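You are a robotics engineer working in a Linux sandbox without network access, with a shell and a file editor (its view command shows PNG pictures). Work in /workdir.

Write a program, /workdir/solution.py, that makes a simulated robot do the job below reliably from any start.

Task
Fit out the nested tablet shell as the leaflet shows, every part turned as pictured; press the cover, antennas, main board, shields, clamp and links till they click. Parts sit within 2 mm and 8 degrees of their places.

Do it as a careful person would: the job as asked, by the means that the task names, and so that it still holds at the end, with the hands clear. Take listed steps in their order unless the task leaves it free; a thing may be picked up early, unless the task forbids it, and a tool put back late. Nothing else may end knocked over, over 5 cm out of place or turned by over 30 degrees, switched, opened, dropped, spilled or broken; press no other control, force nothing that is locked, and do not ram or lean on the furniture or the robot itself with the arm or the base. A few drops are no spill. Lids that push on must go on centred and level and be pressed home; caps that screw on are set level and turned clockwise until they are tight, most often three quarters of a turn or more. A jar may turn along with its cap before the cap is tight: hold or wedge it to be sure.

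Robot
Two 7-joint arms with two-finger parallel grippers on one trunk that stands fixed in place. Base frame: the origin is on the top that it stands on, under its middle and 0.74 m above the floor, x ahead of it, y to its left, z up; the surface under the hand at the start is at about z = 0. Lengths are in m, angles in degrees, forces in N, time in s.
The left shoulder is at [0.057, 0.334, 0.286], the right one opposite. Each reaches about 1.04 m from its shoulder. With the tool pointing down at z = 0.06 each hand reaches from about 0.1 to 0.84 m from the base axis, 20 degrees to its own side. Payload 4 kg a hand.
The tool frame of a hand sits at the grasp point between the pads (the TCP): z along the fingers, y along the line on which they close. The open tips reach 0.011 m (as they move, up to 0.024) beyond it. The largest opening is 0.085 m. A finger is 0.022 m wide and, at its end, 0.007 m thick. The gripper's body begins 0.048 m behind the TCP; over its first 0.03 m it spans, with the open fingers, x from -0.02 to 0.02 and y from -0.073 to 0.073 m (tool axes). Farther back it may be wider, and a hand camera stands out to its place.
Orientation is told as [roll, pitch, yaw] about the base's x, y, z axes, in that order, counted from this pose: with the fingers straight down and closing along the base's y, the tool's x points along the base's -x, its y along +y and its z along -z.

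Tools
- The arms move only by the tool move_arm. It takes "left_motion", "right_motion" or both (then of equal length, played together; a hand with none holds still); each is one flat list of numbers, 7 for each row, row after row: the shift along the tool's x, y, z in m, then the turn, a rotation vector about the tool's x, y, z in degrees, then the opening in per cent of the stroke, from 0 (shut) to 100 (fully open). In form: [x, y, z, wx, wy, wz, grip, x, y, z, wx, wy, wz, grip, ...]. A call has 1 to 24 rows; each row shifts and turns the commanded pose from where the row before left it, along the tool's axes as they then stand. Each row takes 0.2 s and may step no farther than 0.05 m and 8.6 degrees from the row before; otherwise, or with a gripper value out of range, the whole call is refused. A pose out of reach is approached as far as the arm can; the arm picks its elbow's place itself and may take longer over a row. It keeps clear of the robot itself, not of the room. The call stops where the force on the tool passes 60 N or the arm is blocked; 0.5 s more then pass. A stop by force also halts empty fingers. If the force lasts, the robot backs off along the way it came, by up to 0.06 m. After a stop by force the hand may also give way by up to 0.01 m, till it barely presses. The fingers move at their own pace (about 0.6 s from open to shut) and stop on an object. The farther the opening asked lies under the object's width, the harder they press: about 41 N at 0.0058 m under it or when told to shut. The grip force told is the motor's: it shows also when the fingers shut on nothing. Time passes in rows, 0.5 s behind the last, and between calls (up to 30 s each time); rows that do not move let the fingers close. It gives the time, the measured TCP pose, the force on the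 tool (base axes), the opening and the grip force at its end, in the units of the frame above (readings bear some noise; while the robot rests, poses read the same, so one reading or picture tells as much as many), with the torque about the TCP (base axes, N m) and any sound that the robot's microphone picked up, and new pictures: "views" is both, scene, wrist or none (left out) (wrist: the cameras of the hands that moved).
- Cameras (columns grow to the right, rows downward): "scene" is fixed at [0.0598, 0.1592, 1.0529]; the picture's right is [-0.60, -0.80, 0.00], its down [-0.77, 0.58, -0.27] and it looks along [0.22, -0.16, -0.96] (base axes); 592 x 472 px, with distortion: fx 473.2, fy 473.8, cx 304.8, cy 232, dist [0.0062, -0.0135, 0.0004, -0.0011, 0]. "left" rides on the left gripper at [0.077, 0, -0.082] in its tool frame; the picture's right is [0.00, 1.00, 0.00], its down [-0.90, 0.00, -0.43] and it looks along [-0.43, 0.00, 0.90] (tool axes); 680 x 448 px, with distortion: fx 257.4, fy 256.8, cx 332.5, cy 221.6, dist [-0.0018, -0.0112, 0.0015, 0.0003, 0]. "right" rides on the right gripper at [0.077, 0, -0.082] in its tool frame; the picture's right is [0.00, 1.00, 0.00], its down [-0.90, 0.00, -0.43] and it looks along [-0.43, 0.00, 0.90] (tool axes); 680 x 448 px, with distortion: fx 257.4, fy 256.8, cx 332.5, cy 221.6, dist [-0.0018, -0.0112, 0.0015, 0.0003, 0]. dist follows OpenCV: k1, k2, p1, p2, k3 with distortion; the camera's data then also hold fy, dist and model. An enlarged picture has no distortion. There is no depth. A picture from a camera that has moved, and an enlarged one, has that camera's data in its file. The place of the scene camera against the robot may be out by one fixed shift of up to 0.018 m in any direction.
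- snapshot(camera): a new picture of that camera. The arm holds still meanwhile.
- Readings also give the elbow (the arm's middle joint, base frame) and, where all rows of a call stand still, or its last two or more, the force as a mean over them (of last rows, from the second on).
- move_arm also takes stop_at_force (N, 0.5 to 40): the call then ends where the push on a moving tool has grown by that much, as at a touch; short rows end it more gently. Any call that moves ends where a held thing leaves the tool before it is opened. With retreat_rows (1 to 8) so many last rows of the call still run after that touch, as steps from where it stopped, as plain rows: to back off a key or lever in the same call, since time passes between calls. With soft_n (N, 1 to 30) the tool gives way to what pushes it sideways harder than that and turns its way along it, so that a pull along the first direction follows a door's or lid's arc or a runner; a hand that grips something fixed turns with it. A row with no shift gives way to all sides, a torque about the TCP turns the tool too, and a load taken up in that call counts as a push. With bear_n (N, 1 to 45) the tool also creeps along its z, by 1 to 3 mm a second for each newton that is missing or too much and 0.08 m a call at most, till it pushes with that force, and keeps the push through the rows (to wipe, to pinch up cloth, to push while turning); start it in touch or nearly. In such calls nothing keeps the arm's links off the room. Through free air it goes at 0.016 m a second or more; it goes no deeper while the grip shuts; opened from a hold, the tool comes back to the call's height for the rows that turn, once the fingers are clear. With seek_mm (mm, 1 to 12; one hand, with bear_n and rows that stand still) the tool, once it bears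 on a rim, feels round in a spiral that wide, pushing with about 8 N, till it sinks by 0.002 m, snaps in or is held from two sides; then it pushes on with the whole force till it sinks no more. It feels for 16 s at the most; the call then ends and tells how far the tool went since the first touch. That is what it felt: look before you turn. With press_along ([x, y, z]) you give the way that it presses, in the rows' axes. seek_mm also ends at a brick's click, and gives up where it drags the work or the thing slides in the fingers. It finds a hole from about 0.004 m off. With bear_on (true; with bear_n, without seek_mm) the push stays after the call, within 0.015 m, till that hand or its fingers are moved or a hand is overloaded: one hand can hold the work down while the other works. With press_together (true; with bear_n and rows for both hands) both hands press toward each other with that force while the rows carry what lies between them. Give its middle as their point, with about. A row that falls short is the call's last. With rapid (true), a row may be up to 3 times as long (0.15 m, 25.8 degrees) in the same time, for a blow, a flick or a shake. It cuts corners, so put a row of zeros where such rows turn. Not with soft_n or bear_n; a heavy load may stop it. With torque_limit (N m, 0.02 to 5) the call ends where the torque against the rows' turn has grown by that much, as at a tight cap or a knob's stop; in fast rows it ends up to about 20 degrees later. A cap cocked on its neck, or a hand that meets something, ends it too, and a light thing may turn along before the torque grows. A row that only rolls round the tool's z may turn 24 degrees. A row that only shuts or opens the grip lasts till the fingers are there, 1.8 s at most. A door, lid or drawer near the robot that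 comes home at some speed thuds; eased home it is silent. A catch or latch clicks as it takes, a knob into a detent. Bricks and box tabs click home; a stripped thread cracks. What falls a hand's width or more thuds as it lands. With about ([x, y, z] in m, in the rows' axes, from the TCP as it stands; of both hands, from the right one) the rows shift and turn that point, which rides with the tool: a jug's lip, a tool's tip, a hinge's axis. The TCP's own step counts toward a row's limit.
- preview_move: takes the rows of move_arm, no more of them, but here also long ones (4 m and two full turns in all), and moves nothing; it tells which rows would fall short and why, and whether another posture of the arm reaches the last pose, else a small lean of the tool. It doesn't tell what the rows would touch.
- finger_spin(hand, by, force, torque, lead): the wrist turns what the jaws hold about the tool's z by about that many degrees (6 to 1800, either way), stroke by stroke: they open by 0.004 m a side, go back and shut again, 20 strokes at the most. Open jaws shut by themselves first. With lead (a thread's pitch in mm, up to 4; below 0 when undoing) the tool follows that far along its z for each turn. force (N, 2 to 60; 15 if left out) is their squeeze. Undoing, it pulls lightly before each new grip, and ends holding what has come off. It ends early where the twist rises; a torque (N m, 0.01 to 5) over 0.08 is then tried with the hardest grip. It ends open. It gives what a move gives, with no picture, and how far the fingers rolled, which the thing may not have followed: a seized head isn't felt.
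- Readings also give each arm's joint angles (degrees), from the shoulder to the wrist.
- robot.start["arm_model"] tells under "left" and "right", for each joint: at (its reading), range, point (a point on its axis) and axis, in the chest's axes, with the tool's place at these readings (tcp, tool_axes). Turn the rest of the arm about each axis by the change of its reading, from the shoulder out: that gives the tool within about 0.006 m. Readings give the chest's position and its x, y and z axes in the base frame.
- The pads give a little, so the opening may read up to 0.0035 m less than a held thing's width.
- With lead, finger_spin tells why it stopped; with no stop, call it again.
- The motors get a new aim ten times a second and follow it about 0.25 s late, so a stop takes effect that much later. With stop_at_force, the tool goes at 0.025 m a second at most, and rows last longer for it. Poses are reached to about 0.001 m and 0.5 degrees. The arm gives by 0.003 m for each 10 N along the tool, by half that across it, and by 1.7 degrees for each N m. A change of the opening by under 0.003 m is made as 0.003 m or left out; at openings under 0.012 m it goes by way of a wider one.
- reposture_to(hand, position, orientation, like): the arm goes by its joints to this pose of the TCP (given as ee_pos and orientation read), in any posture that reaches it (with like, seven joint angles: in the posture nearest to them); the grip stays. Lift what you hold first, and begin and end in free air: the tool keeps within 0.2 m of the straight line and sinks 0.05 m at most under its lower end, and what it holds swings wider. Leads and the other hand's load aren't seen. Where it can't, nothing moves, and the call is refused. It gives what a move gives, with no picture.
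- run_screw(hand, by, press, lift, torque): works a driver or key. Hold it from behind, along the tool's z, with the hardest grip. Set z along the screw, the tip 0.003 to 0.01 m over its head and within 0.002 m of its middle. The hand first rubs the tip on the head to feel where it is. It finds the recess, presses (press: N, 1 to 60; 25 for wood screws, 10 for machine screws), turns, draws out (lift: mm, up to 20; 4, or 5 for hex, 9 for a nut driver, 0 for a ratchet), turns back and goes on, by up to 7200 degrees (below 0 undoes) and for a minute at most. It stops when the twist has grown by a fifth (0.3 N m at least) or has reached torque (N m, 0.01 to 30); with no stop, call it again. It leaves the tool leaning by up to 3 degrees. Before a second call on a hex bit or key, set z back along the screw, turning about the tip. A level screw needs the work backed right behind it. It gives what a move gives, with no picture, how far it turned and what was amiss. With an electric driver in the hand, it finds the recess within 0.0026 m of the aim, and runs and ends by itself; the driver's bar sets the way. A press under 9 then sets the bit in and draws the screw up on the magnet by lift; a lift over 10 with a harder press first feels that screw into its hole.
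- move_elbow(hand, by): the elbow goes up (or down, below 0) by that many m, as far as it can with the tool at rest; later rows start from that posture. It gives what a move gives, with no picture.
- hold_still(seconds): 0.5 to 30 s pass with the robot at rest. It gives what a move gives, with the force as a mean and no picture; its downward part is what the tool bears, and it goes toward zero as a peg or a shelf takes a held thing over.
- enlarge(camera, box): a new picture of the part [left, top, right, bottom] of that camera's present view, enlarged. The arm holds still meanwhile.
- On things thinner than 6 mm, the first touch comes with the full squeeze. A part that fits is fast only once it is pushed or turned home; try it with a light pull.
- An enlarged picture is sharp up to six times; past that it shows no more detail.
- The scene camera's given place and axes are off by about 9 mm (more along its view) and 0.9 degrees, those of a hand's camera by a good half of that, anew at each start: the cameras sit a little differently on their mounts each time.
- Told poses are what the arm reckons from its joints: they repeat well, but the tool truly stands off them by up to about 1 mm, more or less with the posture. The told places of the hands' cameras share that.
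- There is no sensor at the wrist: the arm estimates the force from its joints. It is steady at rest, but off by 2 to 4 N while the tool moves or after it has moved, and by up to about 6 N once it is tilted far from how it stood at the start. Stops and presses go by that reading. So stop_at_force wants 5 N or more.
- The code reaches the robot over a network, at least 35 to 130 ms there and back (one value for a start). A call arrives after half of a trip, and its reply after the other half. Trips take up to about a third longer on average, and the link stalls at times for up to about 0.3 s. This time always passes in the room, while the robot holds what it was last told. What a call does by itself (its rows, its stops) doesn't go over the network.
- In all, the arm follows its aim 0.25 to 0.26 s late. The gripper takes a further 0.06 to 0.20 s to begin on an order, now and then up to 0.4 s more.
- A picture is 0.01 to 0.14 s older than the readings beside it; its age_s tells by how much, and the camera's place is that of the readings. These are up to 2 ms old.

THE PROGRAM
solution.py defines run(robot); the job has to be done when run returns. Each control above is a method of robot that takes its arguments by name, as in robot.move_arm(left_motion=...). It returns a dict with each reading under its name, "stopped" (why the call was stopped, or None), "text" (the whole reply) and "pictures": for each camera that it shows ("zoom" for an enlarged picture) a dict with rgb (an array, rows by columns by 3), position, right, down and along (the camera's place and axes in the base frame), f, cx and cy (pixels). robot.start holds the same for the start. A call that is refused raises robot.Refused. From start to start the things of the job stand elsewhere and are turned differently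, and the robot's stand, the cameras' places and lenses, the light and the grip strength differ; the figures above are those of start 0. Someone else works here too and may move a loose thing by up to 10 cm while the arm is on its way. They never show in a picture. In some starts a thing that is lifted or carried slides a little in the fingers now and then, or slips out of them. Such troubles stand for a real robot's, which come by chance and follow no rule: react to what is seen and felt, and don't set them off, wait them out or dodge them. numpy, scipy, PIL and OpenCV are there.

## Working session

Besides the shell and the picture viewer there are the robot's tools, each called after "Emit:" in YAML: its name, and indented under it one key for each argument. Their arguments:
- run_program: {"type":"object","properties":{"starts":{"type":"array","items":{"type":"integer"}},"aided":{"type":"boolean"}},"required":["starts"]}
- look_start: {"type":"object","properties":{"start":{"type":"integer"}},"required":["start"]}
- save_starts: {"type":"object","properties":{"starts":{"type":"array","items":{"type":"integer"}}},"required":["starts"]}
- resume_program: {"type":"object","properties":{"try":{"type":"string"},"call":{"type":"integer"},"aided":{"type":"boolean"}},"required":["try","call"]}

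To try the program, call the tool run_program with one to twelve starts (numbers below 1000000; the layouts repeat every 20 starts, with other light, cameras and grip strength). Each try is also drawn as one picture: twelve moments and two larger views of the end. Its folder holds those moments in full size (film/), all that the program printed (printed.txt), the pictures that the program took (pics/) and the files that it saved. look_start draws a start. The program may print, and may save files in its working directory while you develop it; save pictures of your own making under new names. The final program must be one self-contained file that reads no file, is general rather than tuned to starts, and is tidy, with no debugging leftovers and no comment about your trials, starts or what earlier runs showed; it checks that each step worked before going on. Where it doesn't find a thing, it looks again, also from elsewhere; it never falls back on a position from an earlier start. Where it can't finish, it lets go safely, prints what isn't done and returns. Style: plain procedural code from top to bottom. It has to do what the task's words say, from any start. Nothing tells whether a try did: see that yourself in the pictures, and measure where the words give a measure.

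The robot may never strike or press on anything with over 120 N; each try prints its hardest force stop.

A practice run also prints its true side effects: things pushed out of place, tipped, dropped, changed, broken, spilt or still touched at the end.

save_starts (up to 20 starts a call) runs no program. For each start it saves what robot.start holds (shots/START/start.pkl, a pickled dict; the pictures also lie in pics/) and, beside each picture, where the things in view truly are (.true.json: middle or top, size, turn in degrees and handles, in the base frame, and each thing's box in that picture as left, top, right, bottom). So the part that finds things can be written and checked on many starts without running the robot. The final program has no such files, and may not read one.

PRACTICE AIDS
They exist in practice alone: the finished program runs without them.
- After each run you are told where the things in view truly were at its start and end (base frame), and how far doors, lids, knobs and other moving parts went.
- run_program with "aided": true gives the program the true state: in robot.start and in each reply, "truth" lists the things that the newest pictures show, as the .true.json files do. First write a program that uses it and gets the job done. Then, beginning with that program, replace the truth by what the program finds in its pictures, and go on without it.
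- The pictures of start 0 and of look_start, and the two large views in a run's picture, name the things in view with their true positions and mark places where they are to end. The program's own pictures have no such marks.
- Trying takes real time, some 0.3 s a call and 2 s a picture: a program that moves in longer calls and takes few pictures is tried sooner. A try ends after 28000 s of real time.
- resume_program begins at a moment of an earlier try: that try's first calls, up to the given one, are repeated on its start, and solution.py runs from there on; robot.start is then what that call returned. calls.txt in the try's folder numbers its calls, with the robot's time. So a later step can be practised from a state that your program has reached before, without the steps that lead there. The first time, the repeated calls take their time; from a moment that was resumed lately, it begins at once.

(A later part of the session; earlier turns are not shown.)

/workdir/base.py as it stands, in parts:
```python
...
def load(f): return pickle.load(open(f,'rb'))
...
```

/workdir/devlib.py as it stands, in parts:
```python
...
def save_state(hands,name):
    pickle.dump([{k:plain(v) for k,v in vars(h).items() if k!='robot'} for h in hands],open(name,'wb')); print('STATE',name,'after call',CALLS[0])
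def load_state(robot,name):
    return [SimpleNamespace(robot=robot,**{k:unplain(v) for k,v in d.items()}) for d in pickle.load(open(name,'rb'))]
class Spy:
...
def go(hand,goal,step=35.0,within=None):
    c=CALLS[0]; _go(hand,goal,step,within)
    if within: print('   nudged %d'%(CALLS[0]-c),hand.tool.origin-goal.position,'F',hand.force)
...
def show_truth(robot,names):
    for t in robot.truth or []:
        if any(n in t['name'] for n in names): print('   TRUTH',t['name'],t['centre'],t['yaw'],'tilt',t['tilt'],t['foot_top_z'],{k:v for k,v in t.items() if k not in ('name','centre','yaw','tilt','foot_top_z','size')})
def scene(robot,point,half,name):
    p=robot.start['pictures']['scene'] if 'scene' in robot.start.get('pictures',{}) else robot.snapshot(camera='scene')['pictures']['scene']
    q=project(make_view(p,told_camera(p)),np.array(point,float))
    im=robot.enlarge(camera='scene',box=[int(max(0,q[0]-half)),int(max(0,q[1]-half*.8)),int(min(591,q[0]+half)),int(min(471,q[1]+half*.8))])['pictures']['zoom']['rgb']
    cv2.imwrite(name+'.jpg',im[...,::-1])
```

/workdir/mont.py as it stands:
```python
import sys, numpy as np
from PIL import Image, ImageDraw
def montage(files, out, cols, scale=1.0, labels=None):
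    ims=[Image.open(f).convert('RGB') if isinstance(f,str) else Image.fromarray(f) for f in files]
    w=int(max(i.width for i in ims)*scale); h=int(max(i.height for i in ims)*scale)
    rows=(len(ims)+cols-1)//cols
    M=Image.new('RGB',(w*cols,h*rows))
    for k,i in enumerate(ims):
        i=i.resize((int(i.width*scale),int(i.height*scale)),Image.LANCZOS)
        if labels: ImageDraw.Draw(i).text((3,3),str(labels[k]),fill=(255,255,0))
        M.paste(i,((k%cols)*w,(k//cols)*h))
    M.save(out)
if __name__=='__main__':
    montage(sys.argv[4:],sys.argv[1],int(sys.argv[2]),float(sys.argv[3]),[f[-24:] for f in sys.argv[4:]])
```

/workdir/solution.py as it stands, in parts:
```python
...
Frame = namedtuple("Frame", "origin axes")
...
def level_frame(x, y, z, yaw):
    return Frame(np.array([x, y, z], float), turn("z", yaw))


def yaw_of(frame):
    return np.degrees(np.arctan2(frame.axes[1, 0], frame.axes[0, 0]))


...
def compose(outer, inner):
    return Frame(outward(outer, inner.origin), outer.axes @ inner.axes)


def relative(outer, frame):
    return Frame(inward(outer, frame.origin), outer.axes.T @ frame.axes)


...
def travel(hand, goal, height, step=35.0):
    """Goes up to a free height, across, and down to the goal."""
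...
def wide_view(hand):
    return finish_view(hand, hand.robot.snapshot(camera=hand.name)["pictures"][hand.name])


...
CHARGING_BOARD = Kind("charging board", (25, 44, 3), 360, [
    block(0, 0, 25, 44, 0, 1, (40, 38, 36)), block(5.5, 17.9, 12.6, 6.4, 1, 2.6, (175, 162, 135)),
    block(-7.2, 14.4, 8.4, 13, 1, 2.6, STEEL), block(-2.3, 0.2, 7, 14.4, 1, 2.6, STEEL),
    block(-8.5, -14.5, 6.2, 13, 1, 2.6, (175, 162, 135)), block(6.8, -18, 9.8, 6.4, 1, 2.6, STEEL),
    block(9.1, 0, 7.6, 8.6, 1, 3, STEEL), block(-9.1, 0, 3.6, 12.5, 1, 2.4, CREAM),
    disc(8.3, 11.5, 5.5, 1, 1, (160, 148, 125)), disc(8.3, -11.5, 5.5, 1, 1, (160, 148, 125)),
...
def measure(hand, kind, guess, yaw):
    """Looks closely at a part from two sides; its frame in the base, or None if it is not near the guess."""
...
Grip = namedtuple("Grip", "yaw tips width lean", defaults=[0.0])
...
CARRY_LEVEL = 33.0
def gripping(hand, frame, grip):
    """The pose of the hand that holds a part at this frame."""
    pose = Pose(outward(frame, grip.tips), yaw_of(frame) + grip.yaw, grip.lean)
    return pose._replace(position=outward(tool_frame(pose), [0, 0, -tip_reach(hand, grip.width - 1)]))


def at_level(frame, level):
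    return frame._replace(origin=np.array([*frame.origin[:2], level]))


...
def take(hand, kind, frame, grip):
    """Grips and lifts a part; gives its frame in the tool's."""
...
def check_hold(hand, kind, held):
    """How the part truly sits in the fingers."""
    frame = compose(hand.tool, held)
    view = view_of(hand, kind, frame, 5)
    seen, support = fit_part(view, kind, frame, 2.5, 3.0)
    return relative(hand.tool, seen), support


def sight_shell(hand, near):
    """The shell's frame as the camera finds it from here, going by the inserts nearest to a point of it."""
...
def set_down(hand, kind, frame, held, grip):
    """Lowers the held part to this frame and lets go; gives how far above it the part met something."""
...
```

```bash
cd /workdir && cat src/d_handling.py devlib.py dev4.py; ls runs/014_start15
```

```text
# ---------------------------------------------------------------- looking at one part

def fit_part(view, kind, guess, shift, angle):
    """The part's frame near a guess at the same level, and whether the picture bears it out."""
    frame = slide_onto_edges(view, kind, guess, shift, angle)
    frame = slide_onto_edges(view, kind, frame, 1.0, 2.0)
    frame, support = settle_on_edges([view], kind, frame, (2, 2, 0, 0, 0, 3))
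    return frame, support if colour_miss(view, kind, frame) < 0.35 else 0.0


def view_of(hand, kind, frame, margin):
    outline = corners(kind.size[0] / 2 + margin, kind.size[1] / 2 + margin, kind.size[2])
    return close_view(hand, outward(frame, outline))


def vantages(hand, point, yaw, height):
    """Two poses that show the point from different sides: one from about straight above and one aslant."""
    options = []
    for turned in (0, 45, -45, 90, -90, 135, -135, 180):
        for higher in (0, 50, 100, 150):
            for ahead, aside in ((7, 0), (27, 0), (10, 22), (10, -22)):
                pose = pose_to_see(point, yaw + turned, height + higher, ahead, aside)
                if within_reach(hand, pose):
                    sight = point - outward(tool_frame(pose), hand.mount.origin)
                    cost = abs(turned) / 60 + higher / 50 + abs(aside) / 15 + ahead / 20
                    options.append((cost, pose, sight / np.linalg.norm(sight)))
    options.sort(key=lambda option: option[0])
    for _, first, first_sight in options[:12]:
        if can_follow(hand, [first]):
            others = [(cost + abs(wrap(pose.yaw - first.yaw)) / 20, pose) for cost, pose, sight in options
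                      if sight @ first_sight < np.cos(np.radians(18))]
            for _, second in sorted(others, key=lambda option: option[0])[:6]:
                if can_follow(hand, [first, second]):
                    return first, second
    raise Trouble(f"the {hand.name} camera cannot get near")


def along_sight(view, kind, frame, level):
    """The frame moved along the line of sight to another level."""
    sight = outward(frame, UP * kind.size[2]) - view.camera.origin
    return frame._replace(origin=frame.origin + sight * (level - frame.origin[2]) / sight[2])


def measure(hand, kind, guess, yaw):
    """Looks closely at a part from two sides; its frame in the base, or None if it is not near the guess."""
    first, second = vantages(hand, guess.origin, yaw, 65 + max(kind.size) / 2)
    travel(hand, first, CLEAR_HEIGHT)
    above = view_of(hand, kind, guess, 12)
    frame, support = fit_part(above, kind, guess, 5.0, 9.0)
    if support < 0.6:
        return None
    travel(hand, second, CLEAR_HEIGHT)
    aslant = view_of(hand, kind, frame, 10)
    seen, support = fit_part(aslant, kind, frame, 2.0, 1.5)
    if support < 0.55:
        return None
    frame, support = settle_on_edges([above, aslant], kind, halfway(above, frame, aslant, seen), (1, 1, 2, 0, 0, 1))
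    return frame


def halfway(first_view, first, second_view, second):
    """The frame where the lines of sight through two findings of a part cross."""
    sights = [frame.origin - view.camera.origin for view, frame in ((first_view, first), (second_view, second))]
    shares = np.linalg.lstsq(np.column_stack([sights[0], -sights[1]]), second.origin - first.origin, rcond=None)[0]
    return first._replace(origin=(first.origin + shares[0] * sights[0] + second.origin + shares[1] * sights[1]) / 2)


# ---------------------------------------------------------------- taking and setting down

# How a part is held: the hand's yaw against it, the fingertips' middle in its frame, its width there, the hand's lean.
Grip = namedtuple("Grip", "yaw tips width lean", defaults=[0.0])

CLEAR_HEIGHT = 65.0
CARRY_LEVEL = 33.0


def gripping(hand, frame, grip):
    """The pose of the hand that holds a part at this frame."""
    pose = Pose(outward(frame, grip.tips), yaw_of(frame) + grip.yaw, grip.lean)
    return pose._replace(position=outward(tool_frame(pose), [0, 0, -tip_reach(hand, grip.width - 1)]))


def at_level(frame, level):
    return frame._replace(origin=np.array([*frame.origin[:2], level]))


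def holds(hand, grip):
    return grip.width - 3.6 < hand.gap < grip.width + 1.2


def take(hand, kind, frame, grip):
    """Grips and lifts a part; gives its frame in the tool's."""
    pose = gripping(hand, frame, grip)
    hand.opening = grip.width + 11
    travel(hand, raised(pose, 10), CLEAR_HEIGHT)
    go(hand, pose, step=2.5, within=0.25)
    held = relative(hand.tool, frame)
    set_opening(hand, grip.width - 5)
    if not holds(hand, grip):
        raise Trouble(f"the fingers did not close on the {kind.name}")
    go(hand, gripping(hand, at_level(frame, CARRY_LEVEL), grip), step=5)
    squared = relative(tool_frame(pose), frame)
    return squared._replace(origin=np.array([held.origin[0], 0.0, held.origin[2]]))


def check_hold(hand, kind, held):
    """How the part truly sits in the fingers."""
    frame = compose(hand.tool, held)
    view = view_of(hand, kind, frame, 5)
    seen, support = fit_part(view, kind, frame, 2.5, 3.0)
    return relative(hand.tool, seen), support


def sight_shell(hand, near):
    """The shell's frame as the camera finds it from here, going by the inserts nearest to a point of it."""
    order = np.argsort(np.linalg.norm(BOSSES - near, axis=1))
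    view = close_view(hand, outward(hand.shell, corners(125, 78)))
    numbers, rays = find_bosses(view, hand.shell, 3.0)

    def misses(change):
        found = boss_misses(view.camera, nudged(hand.shell, change), numbers, rays).ravel() / 0.06
        return np.concatenate([found, change / [1, 1, 0.4, 0.08, 0.08, 0.2]])

    if len(numbers) < 2:
        return hand.shell
    return nudged(hand.shell, least_squares(misses, np.zeros(6), loss="soft_l1", f_scale=2.0).x)


def set_down(hand, kind, frame, held, grip):
    """Lowers the held part to this frame and lets go; gives how far above it the part met something."""
    tool = compose(frame, relative(held, level_frame(0, 0, 0, 0)))
    pose = gripping(hand, frame, grip)
    yaw = pose.yaw + wrap(yaw_of(tool) + 180 - pose.yaw)
    pose = Pose(np.array([*tool.origin[:2], pose.position[2]]), yaw, grip.lean)
    go(hand, raised(pose, 5), step=3, within=0.2)
    move(hand, raised(pose, -2), step=1.2)
    above = hand.tool.origin[2] - pose.position[2]
    move(hand, raised(pose, above - 0.3))
    set_opening(hand, grip.width + 5)
    move(hand, raised(pose, 20), step=6)
    return above


def press(hand, point, yaw):
    """Presses on a point with the shut fingers, harder and harder, until something clicks."""
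    touch = Pose(point + UP * tip_reach(hand, 0), yaw)
    hand.opening = 0.0
    travel(hand, raised(touch, 12), touch.position[2] + 12)
    go(hand, raised(touch, 3), step=4, within=0.5)
    clicked = False
    for depth in (6, 10, 14, 17, 20):
        reply = move(hand, raised(touch, -depth), step=1.5)
        clicked = "click" in reply["text"]
        if clicked or reply["stopped"]:
            break
    move(hand, raised(touch, 20), step=5)
    return clicked

import pickle,time,os
np.set_printoptions(precision=2,suppress=True,linewidth=200)
KN={'kitted charging board':CHARGING_BOARD,'vibration motor':MOTOR,'headphone jack':JACK,'volume key block':KEYS,'rear camera':REAR_CAMERA,'front camera':FRONT_CAMERA,'battery cell':CELL,'speaker box':SPEAKER,'port cover':COVER,'ribbon clamp':CLAMP,'main board':MAIN_BOARD,'large shield':LARGE_SHIELD,'small shield':SMALL_SHIELD,'antenna':ANTENNA,'battery link':LINK}
def dump(v): return {**vars(v),'camera':tuple(v.camera),'told':tuple(v.told),'tool':tuple(v.tool)}
def plain(o):
    return ('F',tuple(o)) if isinstance(o,Frame) else ('P',tuple(o)) if isinstance(o,Pose) else o
def unplain(o):
    return (Frame if o[0]=='F' else Pose)(*o[1]) if isinstance(o,tuple) and len(o)==2 and isinstance(o[0],str) else o
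CALLS=[0]
def save_state(hands,name):
    pickle.dump([{k:plain(v) for k,v in vars(h).items() if k!='robot'} for h in hands],open(name,'wb')); print('STATE',name,'after call',CALLS[0])
def load_state(robot,name):
    return [SimpleNamespace(robot=robot,**{k:unplain(v) for k,v in d.items()}) for d in pickle.load(open(name,'rb'))]
class Spy:
    def __init__(s,robot): s.r=robot; s.start=robot.start; s.Refused=robot.Refused; s.last=None; s.truth=None
    def __getattr__(s,n):
        f=getattr(s.r,n)
        def g(**k):
            r=f(**k); CALLS[0]+=1; s.last=r
            if r.get('truth'): s.truth=r['truth']
            extra=[l for l in r['text'].split('\n') if not l.startswith(('left','right','time','chest')) and l.strip()] if n=='move_arm' else []
            if extra or r.get('stopped'): print('   ##',CALLS[0],n,r.get('stopped'),extra)
            return r
        return g
def overlay(v,kind,F,col=(255,0,255)):
    im=v.image.copy()
    p,n,d=edges_of(kind); eye=inward(F,v.camera.origin)
    p=p-np.outer(d*(np.sum((eye-p)*n,-1)>0),UP)
    for q in project(v,outward(F,p)): cv2.circle(im,(int(round(q[0]*8)),int(round(q[1]*8))),8,col,-1,cv2.LINE_AA,3)
    return im
FITS=[]
_fit=fit_part
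def fit_part(view,kind,guess,shift,angle):
    F,s=_fit(view,kind,guess,shift,angle)
    n=len(FITS); FITS.append((kind.name,dump(view),tuple(guess),tuple(F),s))
    e=relative(guess,F)
    print('   fit#%d %s sup %.2f col %.2f d'%(n,kind.name,s,colour_miss(view,kind,F)),e.origin,'%.1f'%yaw_of(e))
    cv2.imwrite('fit%03d.jpg'%n,overlay(view,kind,F)[...,::-1])
    return F,s
_go=go
def go(hand,goal,step=35.0,within=None):
    c=CALLS[0]; _go(hand,goal,step,within)
    if within: print('   nudged %d'%(CALLS[0]-c),hand.tool.origin-goal.position,'F',hand.force)
_fb=find_bosses
def find_bosses(view,shell,search):
    r=_fb(view,shell,search)
    if search<10: print('   bosses',r[0])
    return r
def true_frames(truth,kind):
    return [level_frame(t['centre'][0]*1000,t['centre'][1]*1000,t['foot_top_z'][0]*1000,t['yaw']+(180 if kind is CHARGING_BOARD else 0)) for t in truth if KN.get(t['name']) is kind]
def show_truth(robot,names):
    for t in robot.truth or []:
        if any(n in t['name'] for n in names): print('   TRUTH',t['name'],t['centre'],t['yaw'],'tilt',t['tilt'],t['foot_top_z'],{k:v for k,v in t.items() if k not in ('name','centre','yaw','tilt','foot_top_z','size')})
def scene(robot,point,half,name):
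    p=robot.start['pictures']['scene'] if 'scene' in robot.start.get('pictures',{}) else robot.snapshot(camera='scene')['pictures']['scene']
    q=project(make_view(p,told_camera(p)),np.array(point,float))
    im=robot.enlarge(camera='scene',box=[int(max(0,q[0]-half)),int(max(0,q[1]-half*.8)),int(min(591,q[0]+half)),int(min(471,q[1]+half*.8))])['pictures']['zoom']['rgb']
    cv2.imwrite(name+'.jpg',im[...,::-1])

def run(robot):
    robot=Spy(robot)
    hands=[make_hand(robot,n) for n in ('left','right')]
    shell=find_shell(hands)
    for hand in hands:
        take_turn(hand,hands)
        calibrate(hand,shell); shell=hand.shell
        feel_floor(hand)
        print(hand.name,'shell',shell.origin,yaw_of(shell),'mount',hand.mount_error.origin,'tip',hand.tip_error)
    save_state(hands,'s1.pkl')
    kind=CHARGING_BOARD
    guess=true_frames(robot.start['truth'],kind)[0]
    F=measure(hand,kind,guess,yaw_of(guess))
    print('measured',F.origin,yaw_of(F))
    F=at_level(F,13.0)
    pickle.dump(tuple(F),open('F.pkl','wb'))
    save_state(hands,'s2.pkl')
    # touch the top
    for spot in ((0,0),(-7,14)):
        touch=Pose(outward(F,[*spot,3])+UP*tip_reach(hand,0),yaw_of(F))
        hand.opening=0
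        travel(hand,raised(touch,4),60)
        move(hand,raised(touch,-3.5),step=1.5)
        print('top at',hand.tool.origin[2]-tip_reach(hand,0),hand.force)
        move(hand,raised(touch,10))
    for tips in (2.5,1.8,1.2,0.6,0):
        pose=gripping(hand,F,Grip(0,(0,0,tips),44))
        hand.opening=54
        travel(hand,raised(pose,8),pose.position[2]+8)
        go(hand,pose,2.5,0.25)
        set_opening(hand,39)
        print('tips',tips,'gap',hand.gap,hand.squeeze,hand.force,hand.tool.origin-pose.position)
        cv2.imwrite('g%d.jpg'%(tips*10),view_of(hand,kind,F,6).image[...,::-1])
        if hand.squeeze>10: break
        set_opening(hand,54)
    go(hand,raised(pose,20),5)
    print('gap',hand.gap,hand.squeeze)
    cv2.imwrite('w.jpg',wide_view(hand).image[...,::-1])
    show_truth(robot,['charg','ribbon c'])
    scene(robot,F.origin+[0,60,20],60,'sc')
F.pkl
calls.txt
film
film.png
fit000.jpg
fit001.jpg
g0.jpg
g12.jpg
g18.jpg
g25.jpg
g6.jpg
pics
printed.txt
s1.pkl
s2.pkl
sc.jpg
solution.py
w.jpg
```

```bash
cd /workdir && python3 mont.py v/m.png 3 0.8 runs/014_start15/{g25,g18,g12,g0,w,sc}.jpg && cat runs/014_start15/printed.txt
```

```text
left shell [319.84  31.23  13.5 ] -90.09635262006546 mount [-0.09  5.67  8.46] tip -0.19999999999999574
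right shell [319.36  29.95  13.5 ] -89.57610110201448 mount [ 0.77  5.57 -4.89] tip 0.20000000000000284
STATE s1.pkl after call 49
   fit#0 charging board sup 1.00 col 0.10 d [-0.04  0.12 -0.  ] 0.9
   fit#1 charging board sup 0.93 col 0.10 d [-0.15  0.39 -0.  ] -0.2
measured [ 401.29 -379.06   12.51] -101.13000395801355
STATE s2.pkl after call 55
top at 15.999999999999993 [-1.4  0.   7.6]
top at 15.200000000000003 [-1.5  0.6  4.7]
   nudged 3 [ 0.01 -0.14  0.17] F [-0.1 -0.8 -0.3]
tips 2.5 gap 38.800000000000004 0.0 [ 0.2 -1.   0.1] [ 0.11 -0.24  0.47]
   nudged 5 [ 0.01 -0.24 -0.13] F [ 0.6 -0.3  0.2]
tips 1.8 gap 39.199999999999996 0.3 [1.7 0.1 2.8] [ 0.61 -0.54  1.07]
   nudged 9 [ 0.11 -0.14  1.07] F [-0.5 -0.2 -0.8]
tips 1.2 gap 39.6 0.0 [ 0.2 -0.4 -0.1] [0.61 0.56 0.27]
   nudged 4 [0.21 0.06 0.07] F [-0.6 -0.9 -0.4]
tips 0.6 gap 39.6 0.0 [-0.6 -0.9 -0.3] [0.31 0.06 0.07]
   nudged 4 [ 0.01 -0.04 -0.13] F [ 0.3  0.4 -0.8]
tips 0 gap 39.6 0.2 [-0.6  1.1 -0.6] [ 0.11  0.06 -0.13]
gap 54.5 0.1
   TRUTH kitted charging board [0.41, -0.381, 0.015] 82.0 tilt 0 [0.013, 0.016] {}
   TRUTH ribbon clamp [0.267, 0.383, 0.016] -70.0 tilt 0 [0.013, 0.019] {}
```

View /workdir/v/m.png

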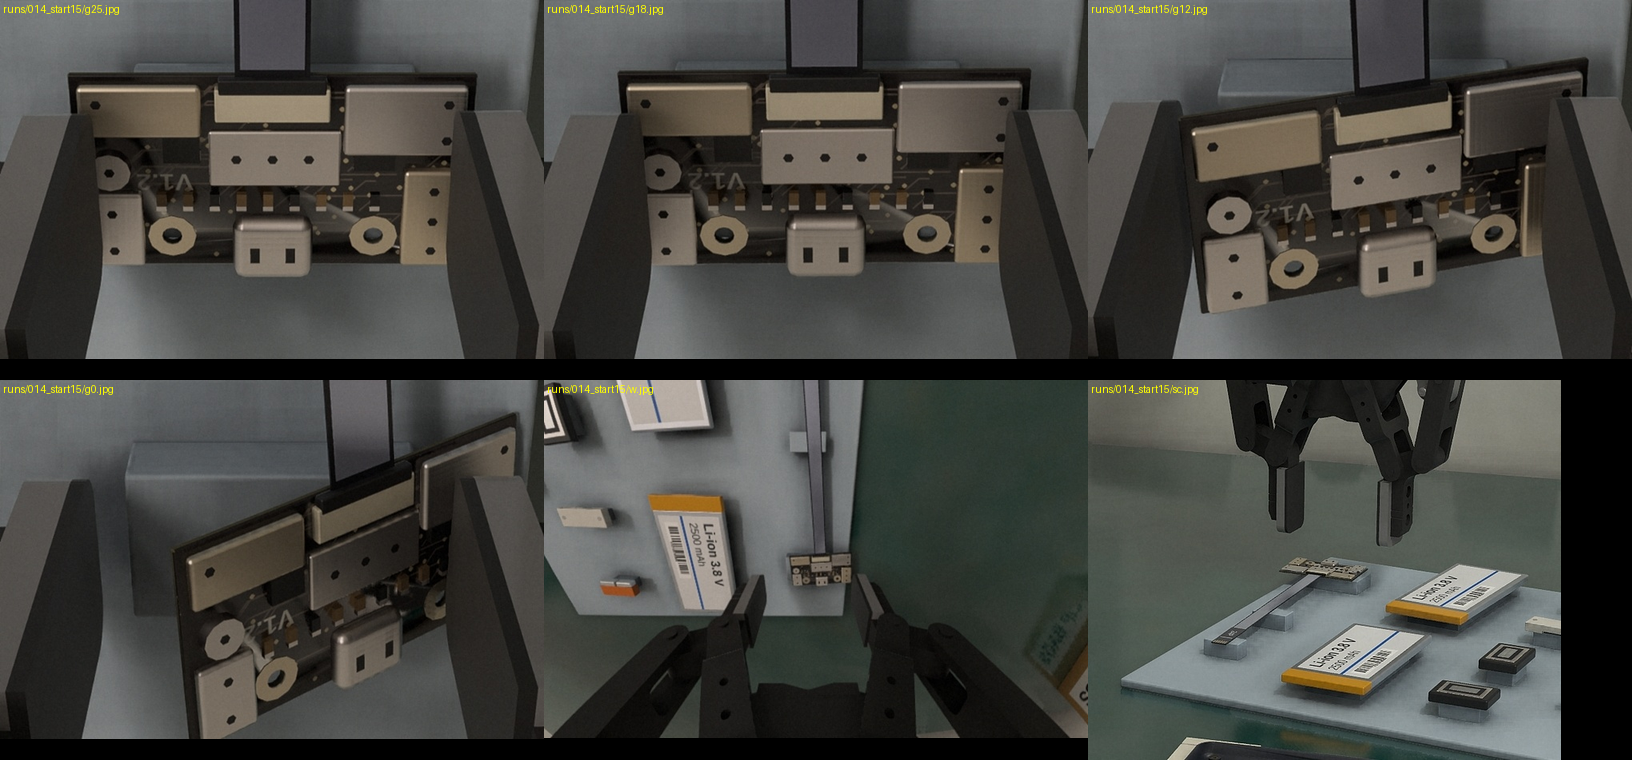

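View /workdir/v/leafs.png

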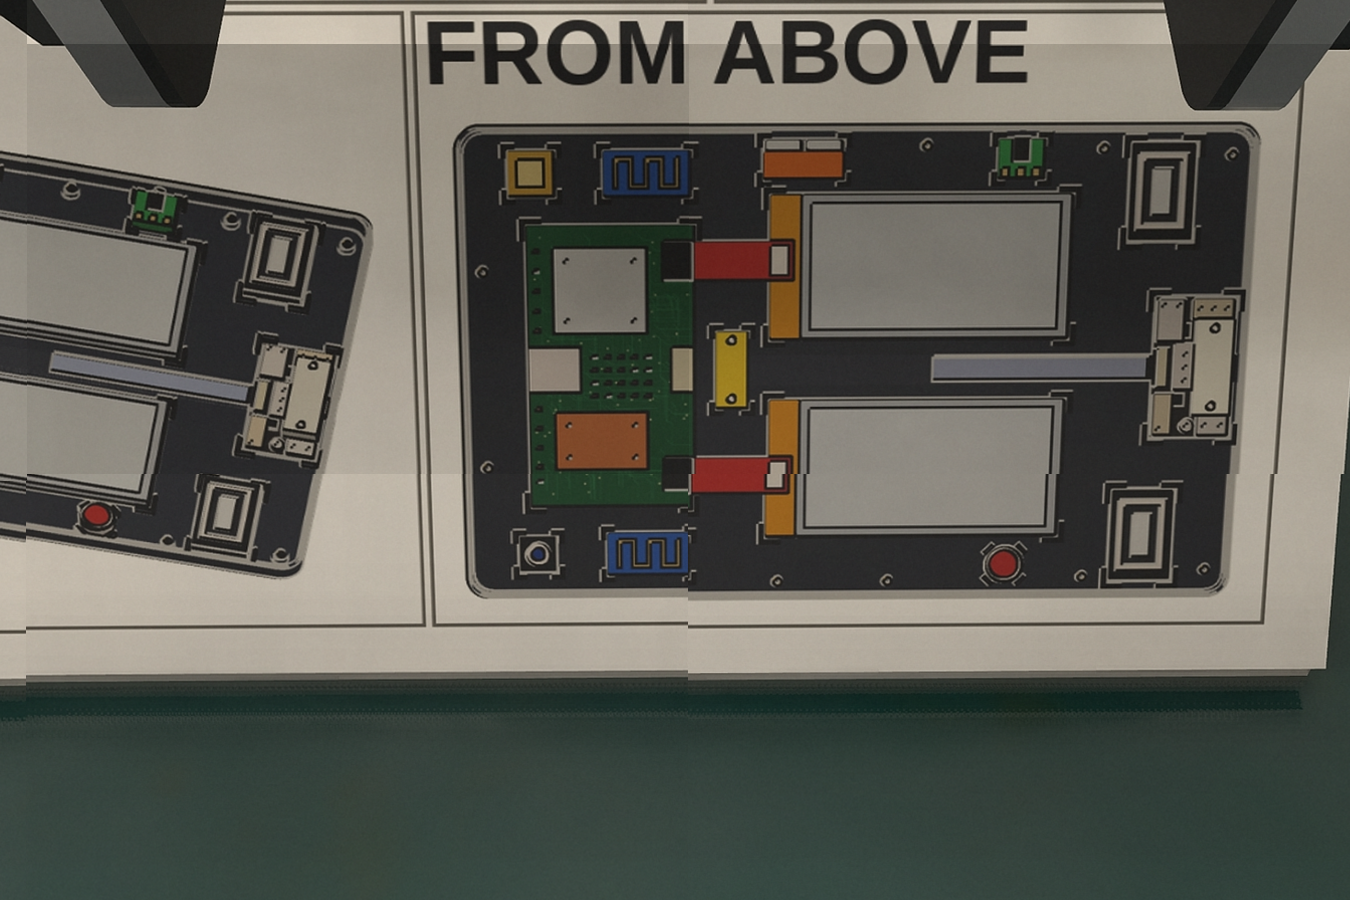

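```bash
cd /workdir && cat > dev5.py <<'EOF'

def run(robot):
    robot=Spy(robot)
    hands=load_state(robot,'/workdir/runs/014_start15/s2.pkl')
    F=Frame(*pickle.load(open('/workdir/runs/014_start15/F.pkl','rb')))
    hand=hands[1]; kind=CHARGING_BOARD
    grip=Grip(0,(0,0,-1.0),44)
    held=take(hand,kind,F,grip)
    print('gap',hand.gap,hand.squeeze,'held',held.origin,yaw_of(held))
    seen,sup=check_hold(hand,kind,held)
    print('seen',seen.origin,yaw_of(seen),sup)
    cv2.imwrite('w.jpg',wide_view(hand).image[...,::-1])
    scene(robot,F.origin+[0,60,20],60,'sc')
    show_truth(robot,['charg'])
    seat=compose(hand.shell,level_frame(102.5,0,0,0))
    hover=gripping(hand,at_level(seat,CARRY_LEVEL+10),grip)
    travel(hand,hover,hover.position[2],15)
    scene(robot,seat.origin+[0,60,20],60,'sc2')
    seen,sup=check_hold(hand,kind,held)
    print('seen',seen.origin,yaw_of(seen),sup)
    S=sight_shell(hand,np.array([102.5,0,0])); e=relative(hand.shell,S); print('shell',e.origin,yaw_of(e))
    cv2.imwrite('w2.jpg',wide_view(hand).image[...,::-1])
    above=set_down(hand,kind,seat,held,grip)
    print('above',above)
    scene(robot,seat.origin+[0,60,20],60,'sc3')
    show_truth(robot,['charg'])
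    G=measure(hand,kind,seat,yaw_of(seat))
    if G is not None:
        e=relative(hand.shell,G); print('placed',e.origin,yaw_of(e))
    save_state(hands,'s3.pkl')
EOF
cat src/*.py devlib.py dev5.py > solution.py
```

```text
(no output)
```

Emit:
resume_program:
  try: "014_start15"
  call: 55
  aided: true

```text
start 15: the program crashed; ended at 77 s after 15 calls; force stops 0; side effects: none; picture: runs/015_start15/film.png
truly, at the start (base frame, m): kitted charging board middle [0.401, -0.379, 0.015], turned 78.0 degrees; vibration motor middle [0.243, -0.216, 0.016], turned -102.0 degrees; headphone jack middle [0.229, -0.278, 0.016], turned 170.0 degrees; volume key block middle [0.259, -0.364, 0.016], turned -16.0 degrees; rear camera middle [0.273, 0.252, 0.016], turned -60.0 degrees; front camera middle [0.239, 0.329, 0.016], turned -74.0 degrees; battery cell middle [0.355, -0.235, 0.015], turned -100.0 degrees; speaker box middle [0.294, -0.196, 0.016], turned -99.0 degrees; battery cell middle [0.328, -0.356, 0.015], turned -104.0 degrees; speaker box middle [0.284, -0.255, 0.016], turned -10.0 degrees; port cover middle [0.268, -0.311, 0.015], turned -105.0 degrees; ribbon clamp middle [0.267, 0.383, 0.016], turned -70.0 degrees; main board middle [0.402, 0.299, 0.015], turned -64.0 degrees; large shield middle [0.398, 0.381, 0.012], turned 24.0 degrees; small shield middle [0.371, 0.443, 0.012], turned -69.0 degrees; antenna middle [0.324, 0.26, 0.016], turned -63.0 degrees
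truly, at the end (base frame, m): kitted charging board middle [0.335, -0.122, 0.078], turned 89.0 degrees; vibration motor middle [0.243, -0.216, 0.016], turned -102.0 degrees; headphone jack middle [0.229, -0.278, 0.016], turned 170.0 degrees; volume key block middle [0.259, -0.364, 0.016], turned -16.0 degrees; rear camera middle [0.273, 0.252, 0.016], turned -60.0 degrees; front camera middle [0.239, 0.329, 0.016], turned -74.0 degrees; battery cell middle [0.355, -0.235, 0.015], turned -100.0 degrees; speaker box middle [0.294, -0.196, 0.016], turned -99.0 degrees; battery cell middle [0.328, -0.356, 0.015], turned -104.0 degrees; speaker box middle [0.284, -0.255, 0.016], turned -10.0 degrees; port cover middle [0.268, -0.311, 0.015], turned -105.0 degrees; ribbon clamp middle [0.267, 0.383, 0.016], turned -70.0 degrees; main board middle [0.402, 0.299, 0.015], turned -64.0 degrees; large shield middle [0.398, 0.381, 0.012], turned 24.0 degrees; small shield middle [0.371, 0.443, 0.012], turned -69.0 degrees; antenna middle [0.324, 0.26, 0.016], turned -63.0 degrees
   nudged 5 [ 0.01 -0.24  0.17] F [ 1.  -0.6 -1. ]
gap 44.0 19.8 held [ 0.12  0.   21.2 ] -180.0
   fit#0 charging board sup 0.78 col 0.12 d [-0.39  0.22 -0.  ] 0.6
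seen [ 0.5   0.22 21.2 ] 179.43611006215855 0.782608695652174
   TRUTH kitted charging board [0.401, -0.379, 0.035] 79.0 tilt 0 [0.033, 0.036] {}
   ## 15 move_arm stopped in row 22 (right hand): the held thing left the tool; the commanded pose is now the measured one ['stopped in row 22 (right hand): the held thing left the tool; the commanded pose is now the measured one']
Traceback (most recent call last):
  File "solution.py", line 920, in run
    travel(hand,hover,hover.position[2],15)
    ~~~~~~^^^^^^^^^^^^^^^^^^^^^^^^^^^^^^^^^
  File "solution.py", line 225, in travel
    go(hand, at_height(goal, max(height, goal.position[2])), step)
    ~~^^^^^^^^^^^^^^^^^^^^^^^^^^^^^^^^^^^^^^^^^^^^^^^^^^^^^^^^^^^^
  File "solution.py", line 887, in go
    c=CALLS[0]; _go(hand,goal,step,within)
                ~~~^^^^^^^^^^^^^^^^^^^^^^^
  File "solution.py", line 214, in go
    raise Trouble(f"the {hand.name} hand did not get through ({reply['stopped'] or 'something holds it back'})")
<run_path>.Trouble: the right hand did not get through (stopped in row 22 (right hand): the held thing left the tool; the commanded pose is now the measured one)
```

View /workdir/runs/015_start15/film.png

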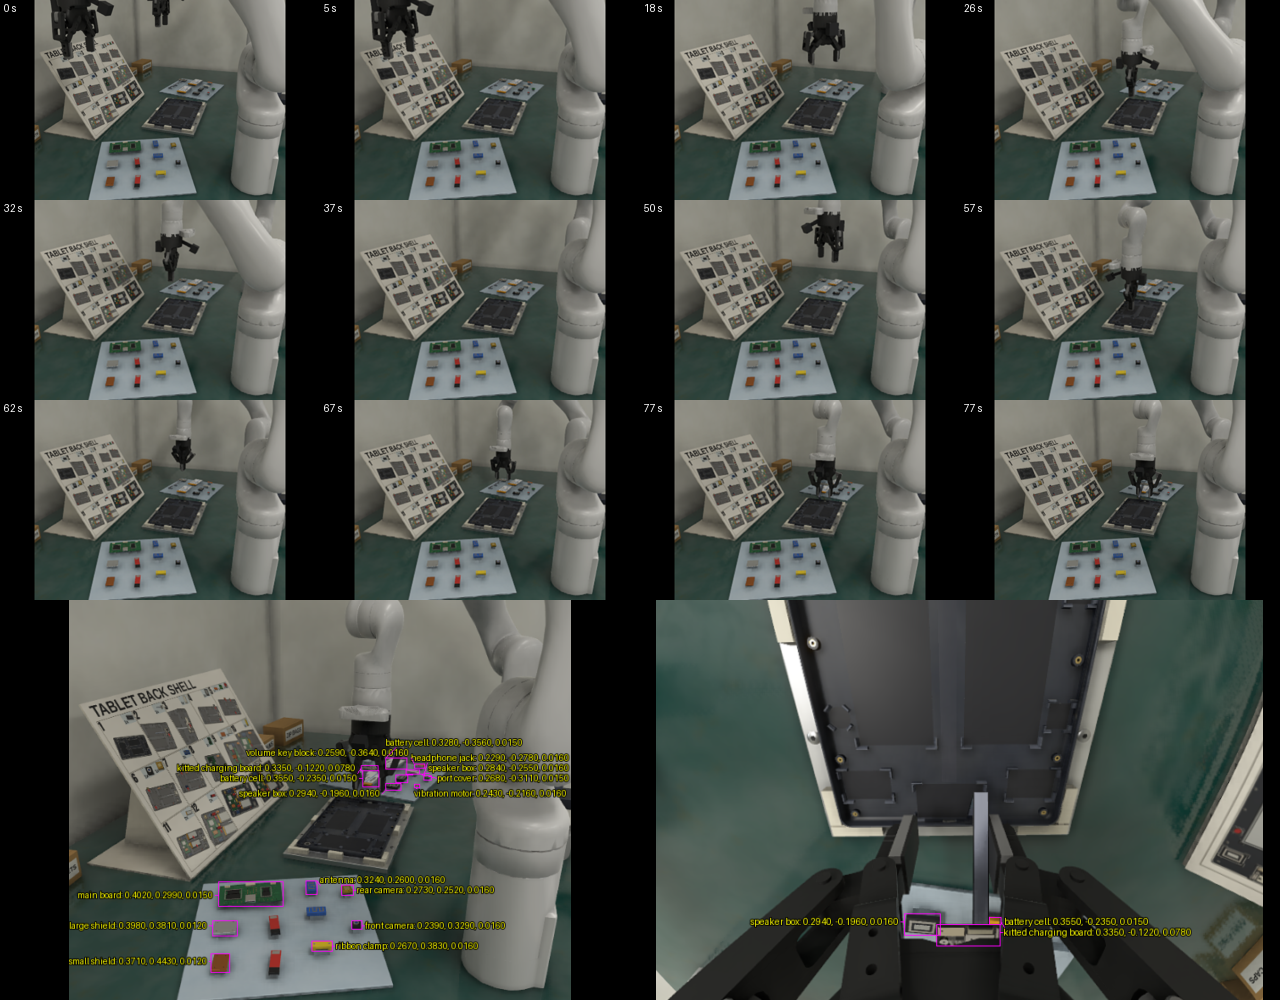

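```bash
cd /workdir && ls runs/015_start15 runs/015_start15/film; tail -20 runs/015_start15/calls.txt | cut -c1-400; python3 mont.py v/m.png 3 0.8 runs/015_start15/{fit000,w,sc}.jpg
```

```text
runs/015_start15:
calls.txt
film
film.png
fit000.jpg
pics
printed.txt
sc.jpg
solution.py
w.jpg

runs/015_start15/film:
00_0s.png
01_5s.png
02_18s.png
03_26s.png
04_32s.png
05_37s.png
06_50s.png
07_57s.png
08_62s.png
09_67s.png
10_77s.png
11_77s.png
51 57.7 s preview_move
52 60.9 s move_arm
53 61.0 s enlarge
54 62.0 s move_arm
55 62.1 s enlarge
56 63.4 s move_arm
57 64.1 s move_arm
58 65.7 s move_arm
59 66.4 s move_arm
60 67.1 s move_arm
61 67.9 s move_arm
62 68.6 s move_arm
63 69.8 s move_arm
64 71.3 s move_arm
65 71.3 s enlarge
66 71.6 s snapshot
67 71.7 s snapshot
68 71.7 s enlarge
69 72.5 s move_arm
70 77.2 s move_arm
```

View /workdir/v/m.png

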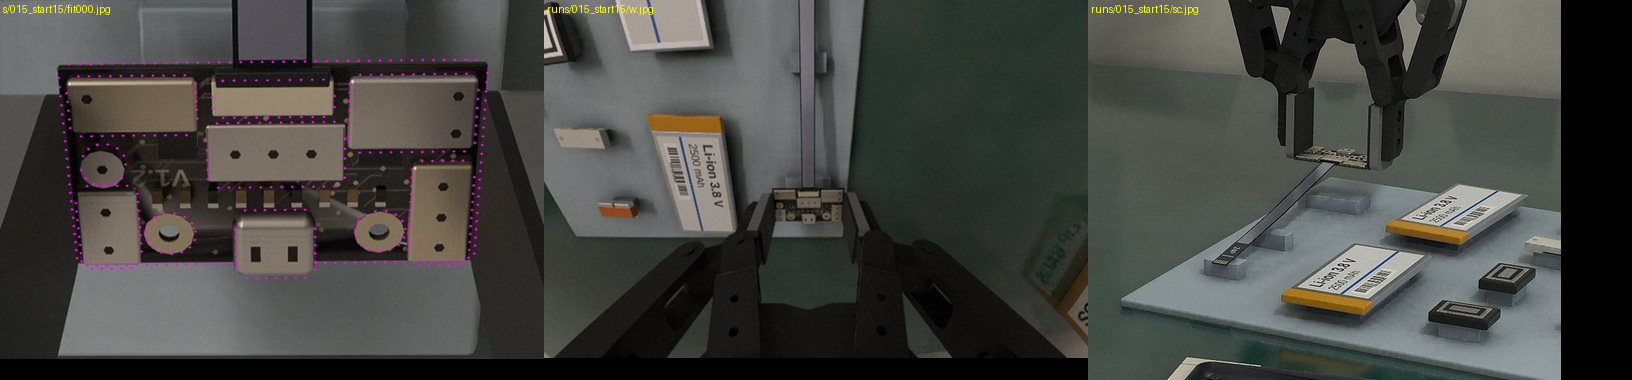

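```bash
cd /workdir && python3 -c "
from PIL import Image
im=Image.open('runs/015_start15/film/11_77s.png'); print(im.size)
w,h=im.size
im.crop((int(w*.45),int(h*.3),int(w*.8),int(h*.65))).resize((1000,800),Image.LANCZOS).save('v/m.png')"
```

```text
(640, 400)
```

View /workdir/v/m.png

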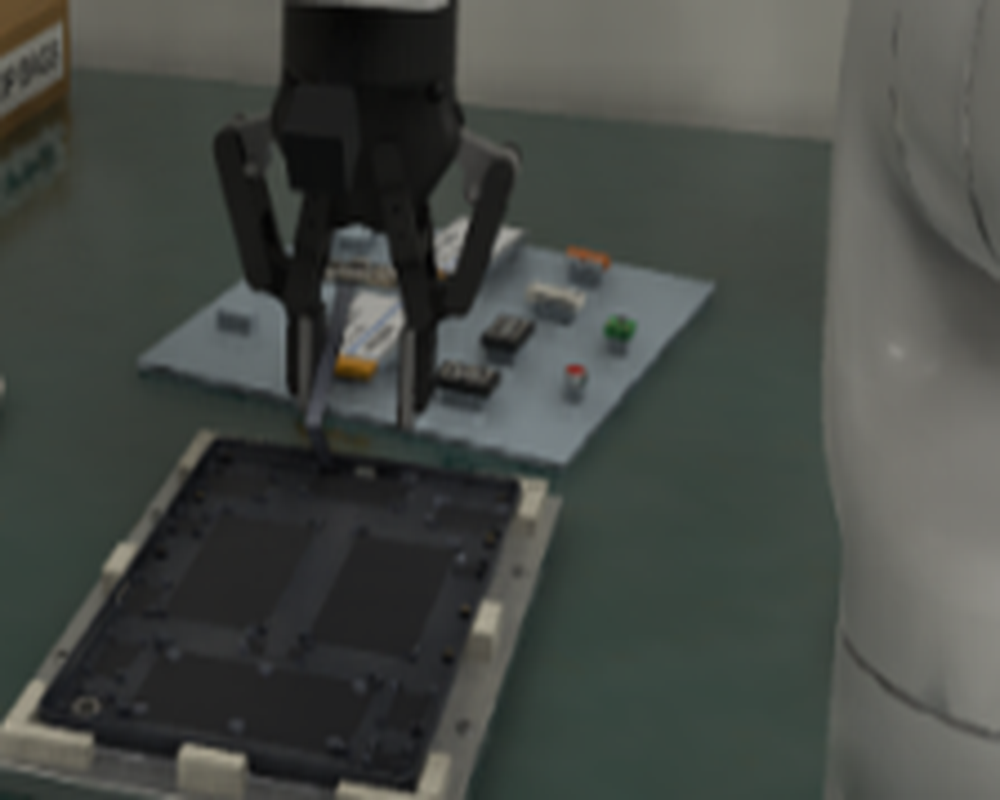

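```bash
cd /workdir && cat > dev5.py <<'EOF'

def run(robot):
    robot=Spy(robot)
    hands=load_state(robot,'/workdir/runs/014_start15/s2.pkl')
    F=Frame(*pickle.load(open('/workdir/runs/014_start15/F.pkl','rb')))
    hand=hands[1]; kind=CHARGING_BOARD
    grip=Grip(0,(0,0,-1.0),44)
    held=take(hand,kind,F,grip)
    print('gap',hand.gap,hand.squeeze,'held',held.origin,yaw_of(held))
    for z in (50,70,100,140):
        go(hand,gripping(hand,at_level(F,z),grip),6)
        scene(robot,F.origin+[0,60,50],90,'sc%d'%z)
        seen,sup=check_hold(hand,kind,held)
        print('seen',seen.origin,yaw_of(seen),sup)
    cv2.imwrite('w.jpg',wide_view(hand).image[...,::-1])
    go(hand,gripping(hand,compose(at_level(F,140),level_frame(0,0,0,0)),grip)._replace(yaw=-10),20)
    scene(robot,F.origin+[0,0,90],110,'side')
    show_truth(robot,['charg'])
    save_state(hands,'s3.pkl')
EOF
cat src/*.py devlib.py dev5.py > solution.py
```

```text
(no output)
```

Emit:
resume_program:
  try: "014_start15"
  call: 55
  aided: true

```text
start 15: the program ran to its end; ended at 85 s after 33 calls; force stops 0; side effects: tab charge is still touched; picture: runs/016_start15/film.png
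truly, at the start (base frame, m): kitted charging board middle [0.401, -0.379, 0.015], turned 78.0 degrees; vibration motor middle [0.243, -0.216, 0.016], turned -102.0 degrees; headphone jack middle [0.229, -0.278, 0.016], turned 170.0 degrees; volume key block middle [0.259, -0.364, 0.016], turned -16.0 degrees; rear camera middle [0.273, 0.252, 0.016], turned -60.0 degrees; front camera middle [0.239, 0.329, 0.016], turned -74.0 degrees; battery cell middle [0.355, -0.235, 0.015], turned -100.0 degrees; speaker box middle [0.294, -0.196, 0.016], turned -99.0 degrees; battery cell middle [0.328, -0.356, 0.015], turned -104.0 degrees; speaker box middle [0.284, -0.255, 0.016], turned -10.0 degrees; port cover middle [0.268, -0.311, 0.015], turned -105.0 degrees; ribbon clamp middle [0.267, 0.383, 0.016], turned -70.0 degrees; main board middle [0.402, 0.299, 0.015], turned -64.0 degrees; large shield middle [0.398, 0.381, 0.012], turned 24.0 degrees; small shield middle [0.371, 0.443, 0.012], turned -69.0 degrees; antenna middle [0.324, 0.26, 0.016], turned -63.0 degrees
truly, at the end (base frame, m): kitted charging board middle [0.401, -0.379, 0.141], turned 170.0 degrees; vibration motor middle [0.243, -0.216, 0.016], turned -102.0 degrees; headphone jack middle [0.229, -0.278, 0.016], turned 170.0 degrees; volume key block middle [0.259, -0.364, 0.016], turned -16.0 degrees; rear camera middle [0.273, 0.252, 0.016], turned -60.0 degrees; front camera middle [0.239, 0.329, 0.016], turned -74.0 degrees; battery cell middle [0.355, -0.235, 0.015], turned -100.0 degrees; speaker box middle [0.294, -0.196, 0.016], turned -99.0 degrees; battery cell middle [0.328, -0.356, 0.015], turned -104.0 degrees; speaker box middle [0.284, -0.255, 0.016], turned -10.0 degrees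; port cover middle [0.268, -0.311, 0.015], turned -105.0 degrees; ribbon clamp middle [0.267, 0.383, 0.016], turned -70.0 degrees; main board middle [0.402, 0.299, 0.015], turned -64.0 degrees; large shield middle [0.398, 0.381, 0.012], turned 24.0 degrees; small shield middle [0.371, 0.443, 0.012], turned -69.0 degrees; antenna middle [0.324, 0.26, 0.016], turned -63.0 degrees
   nudged 9 [-0.29 -0.04  0.27] F [-0.9 -0.2 -0.1]
gap 44.0 19.5 held [ 0.05  0.   21.3 ] -180.0
   fit#0 charging board sup 0.79 col 0.12 d [ 0.34 -0.03 -0.  ] 0.1
seen [-0.28 -0.03 21.3 ] 179.85392923052564 0.7853260869565217
   fit#1 charging board sup 0.78 col 0.12 d [ 0.33  0.4  -0.  ] -0.2
seen [-0.28  0.4  21.3 ] -179.81587506836678 0.7771739130434783
   fit#2 charging board sup 0.77 col 0.12 d [ 0.09  0.35 -0.  ] -0.0
seen [-0.04  0.35 21.3 ] -179.9675718537716 0.7690217391304348
   fit#3 charging board sup 0.75 col 0.12 d [ 0.31  0.29 -0.  ] 0.0
seen [-0.26  0.29 21.3 ] 179.9715819440737 0.75
   TRUTH kitted charging board [0.401, -0.379, 0.141] 170.0 tilt 0 [0.14, 0.143] {}
STATE s3.pkl after call 33
```

```bash
cd /workdir && python3 mont.py v/m.png 3 0.8 runs/016_start15/{sc50,sc70,sc100,sc140,side,w}.jpg
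```

```text
(no output)
```

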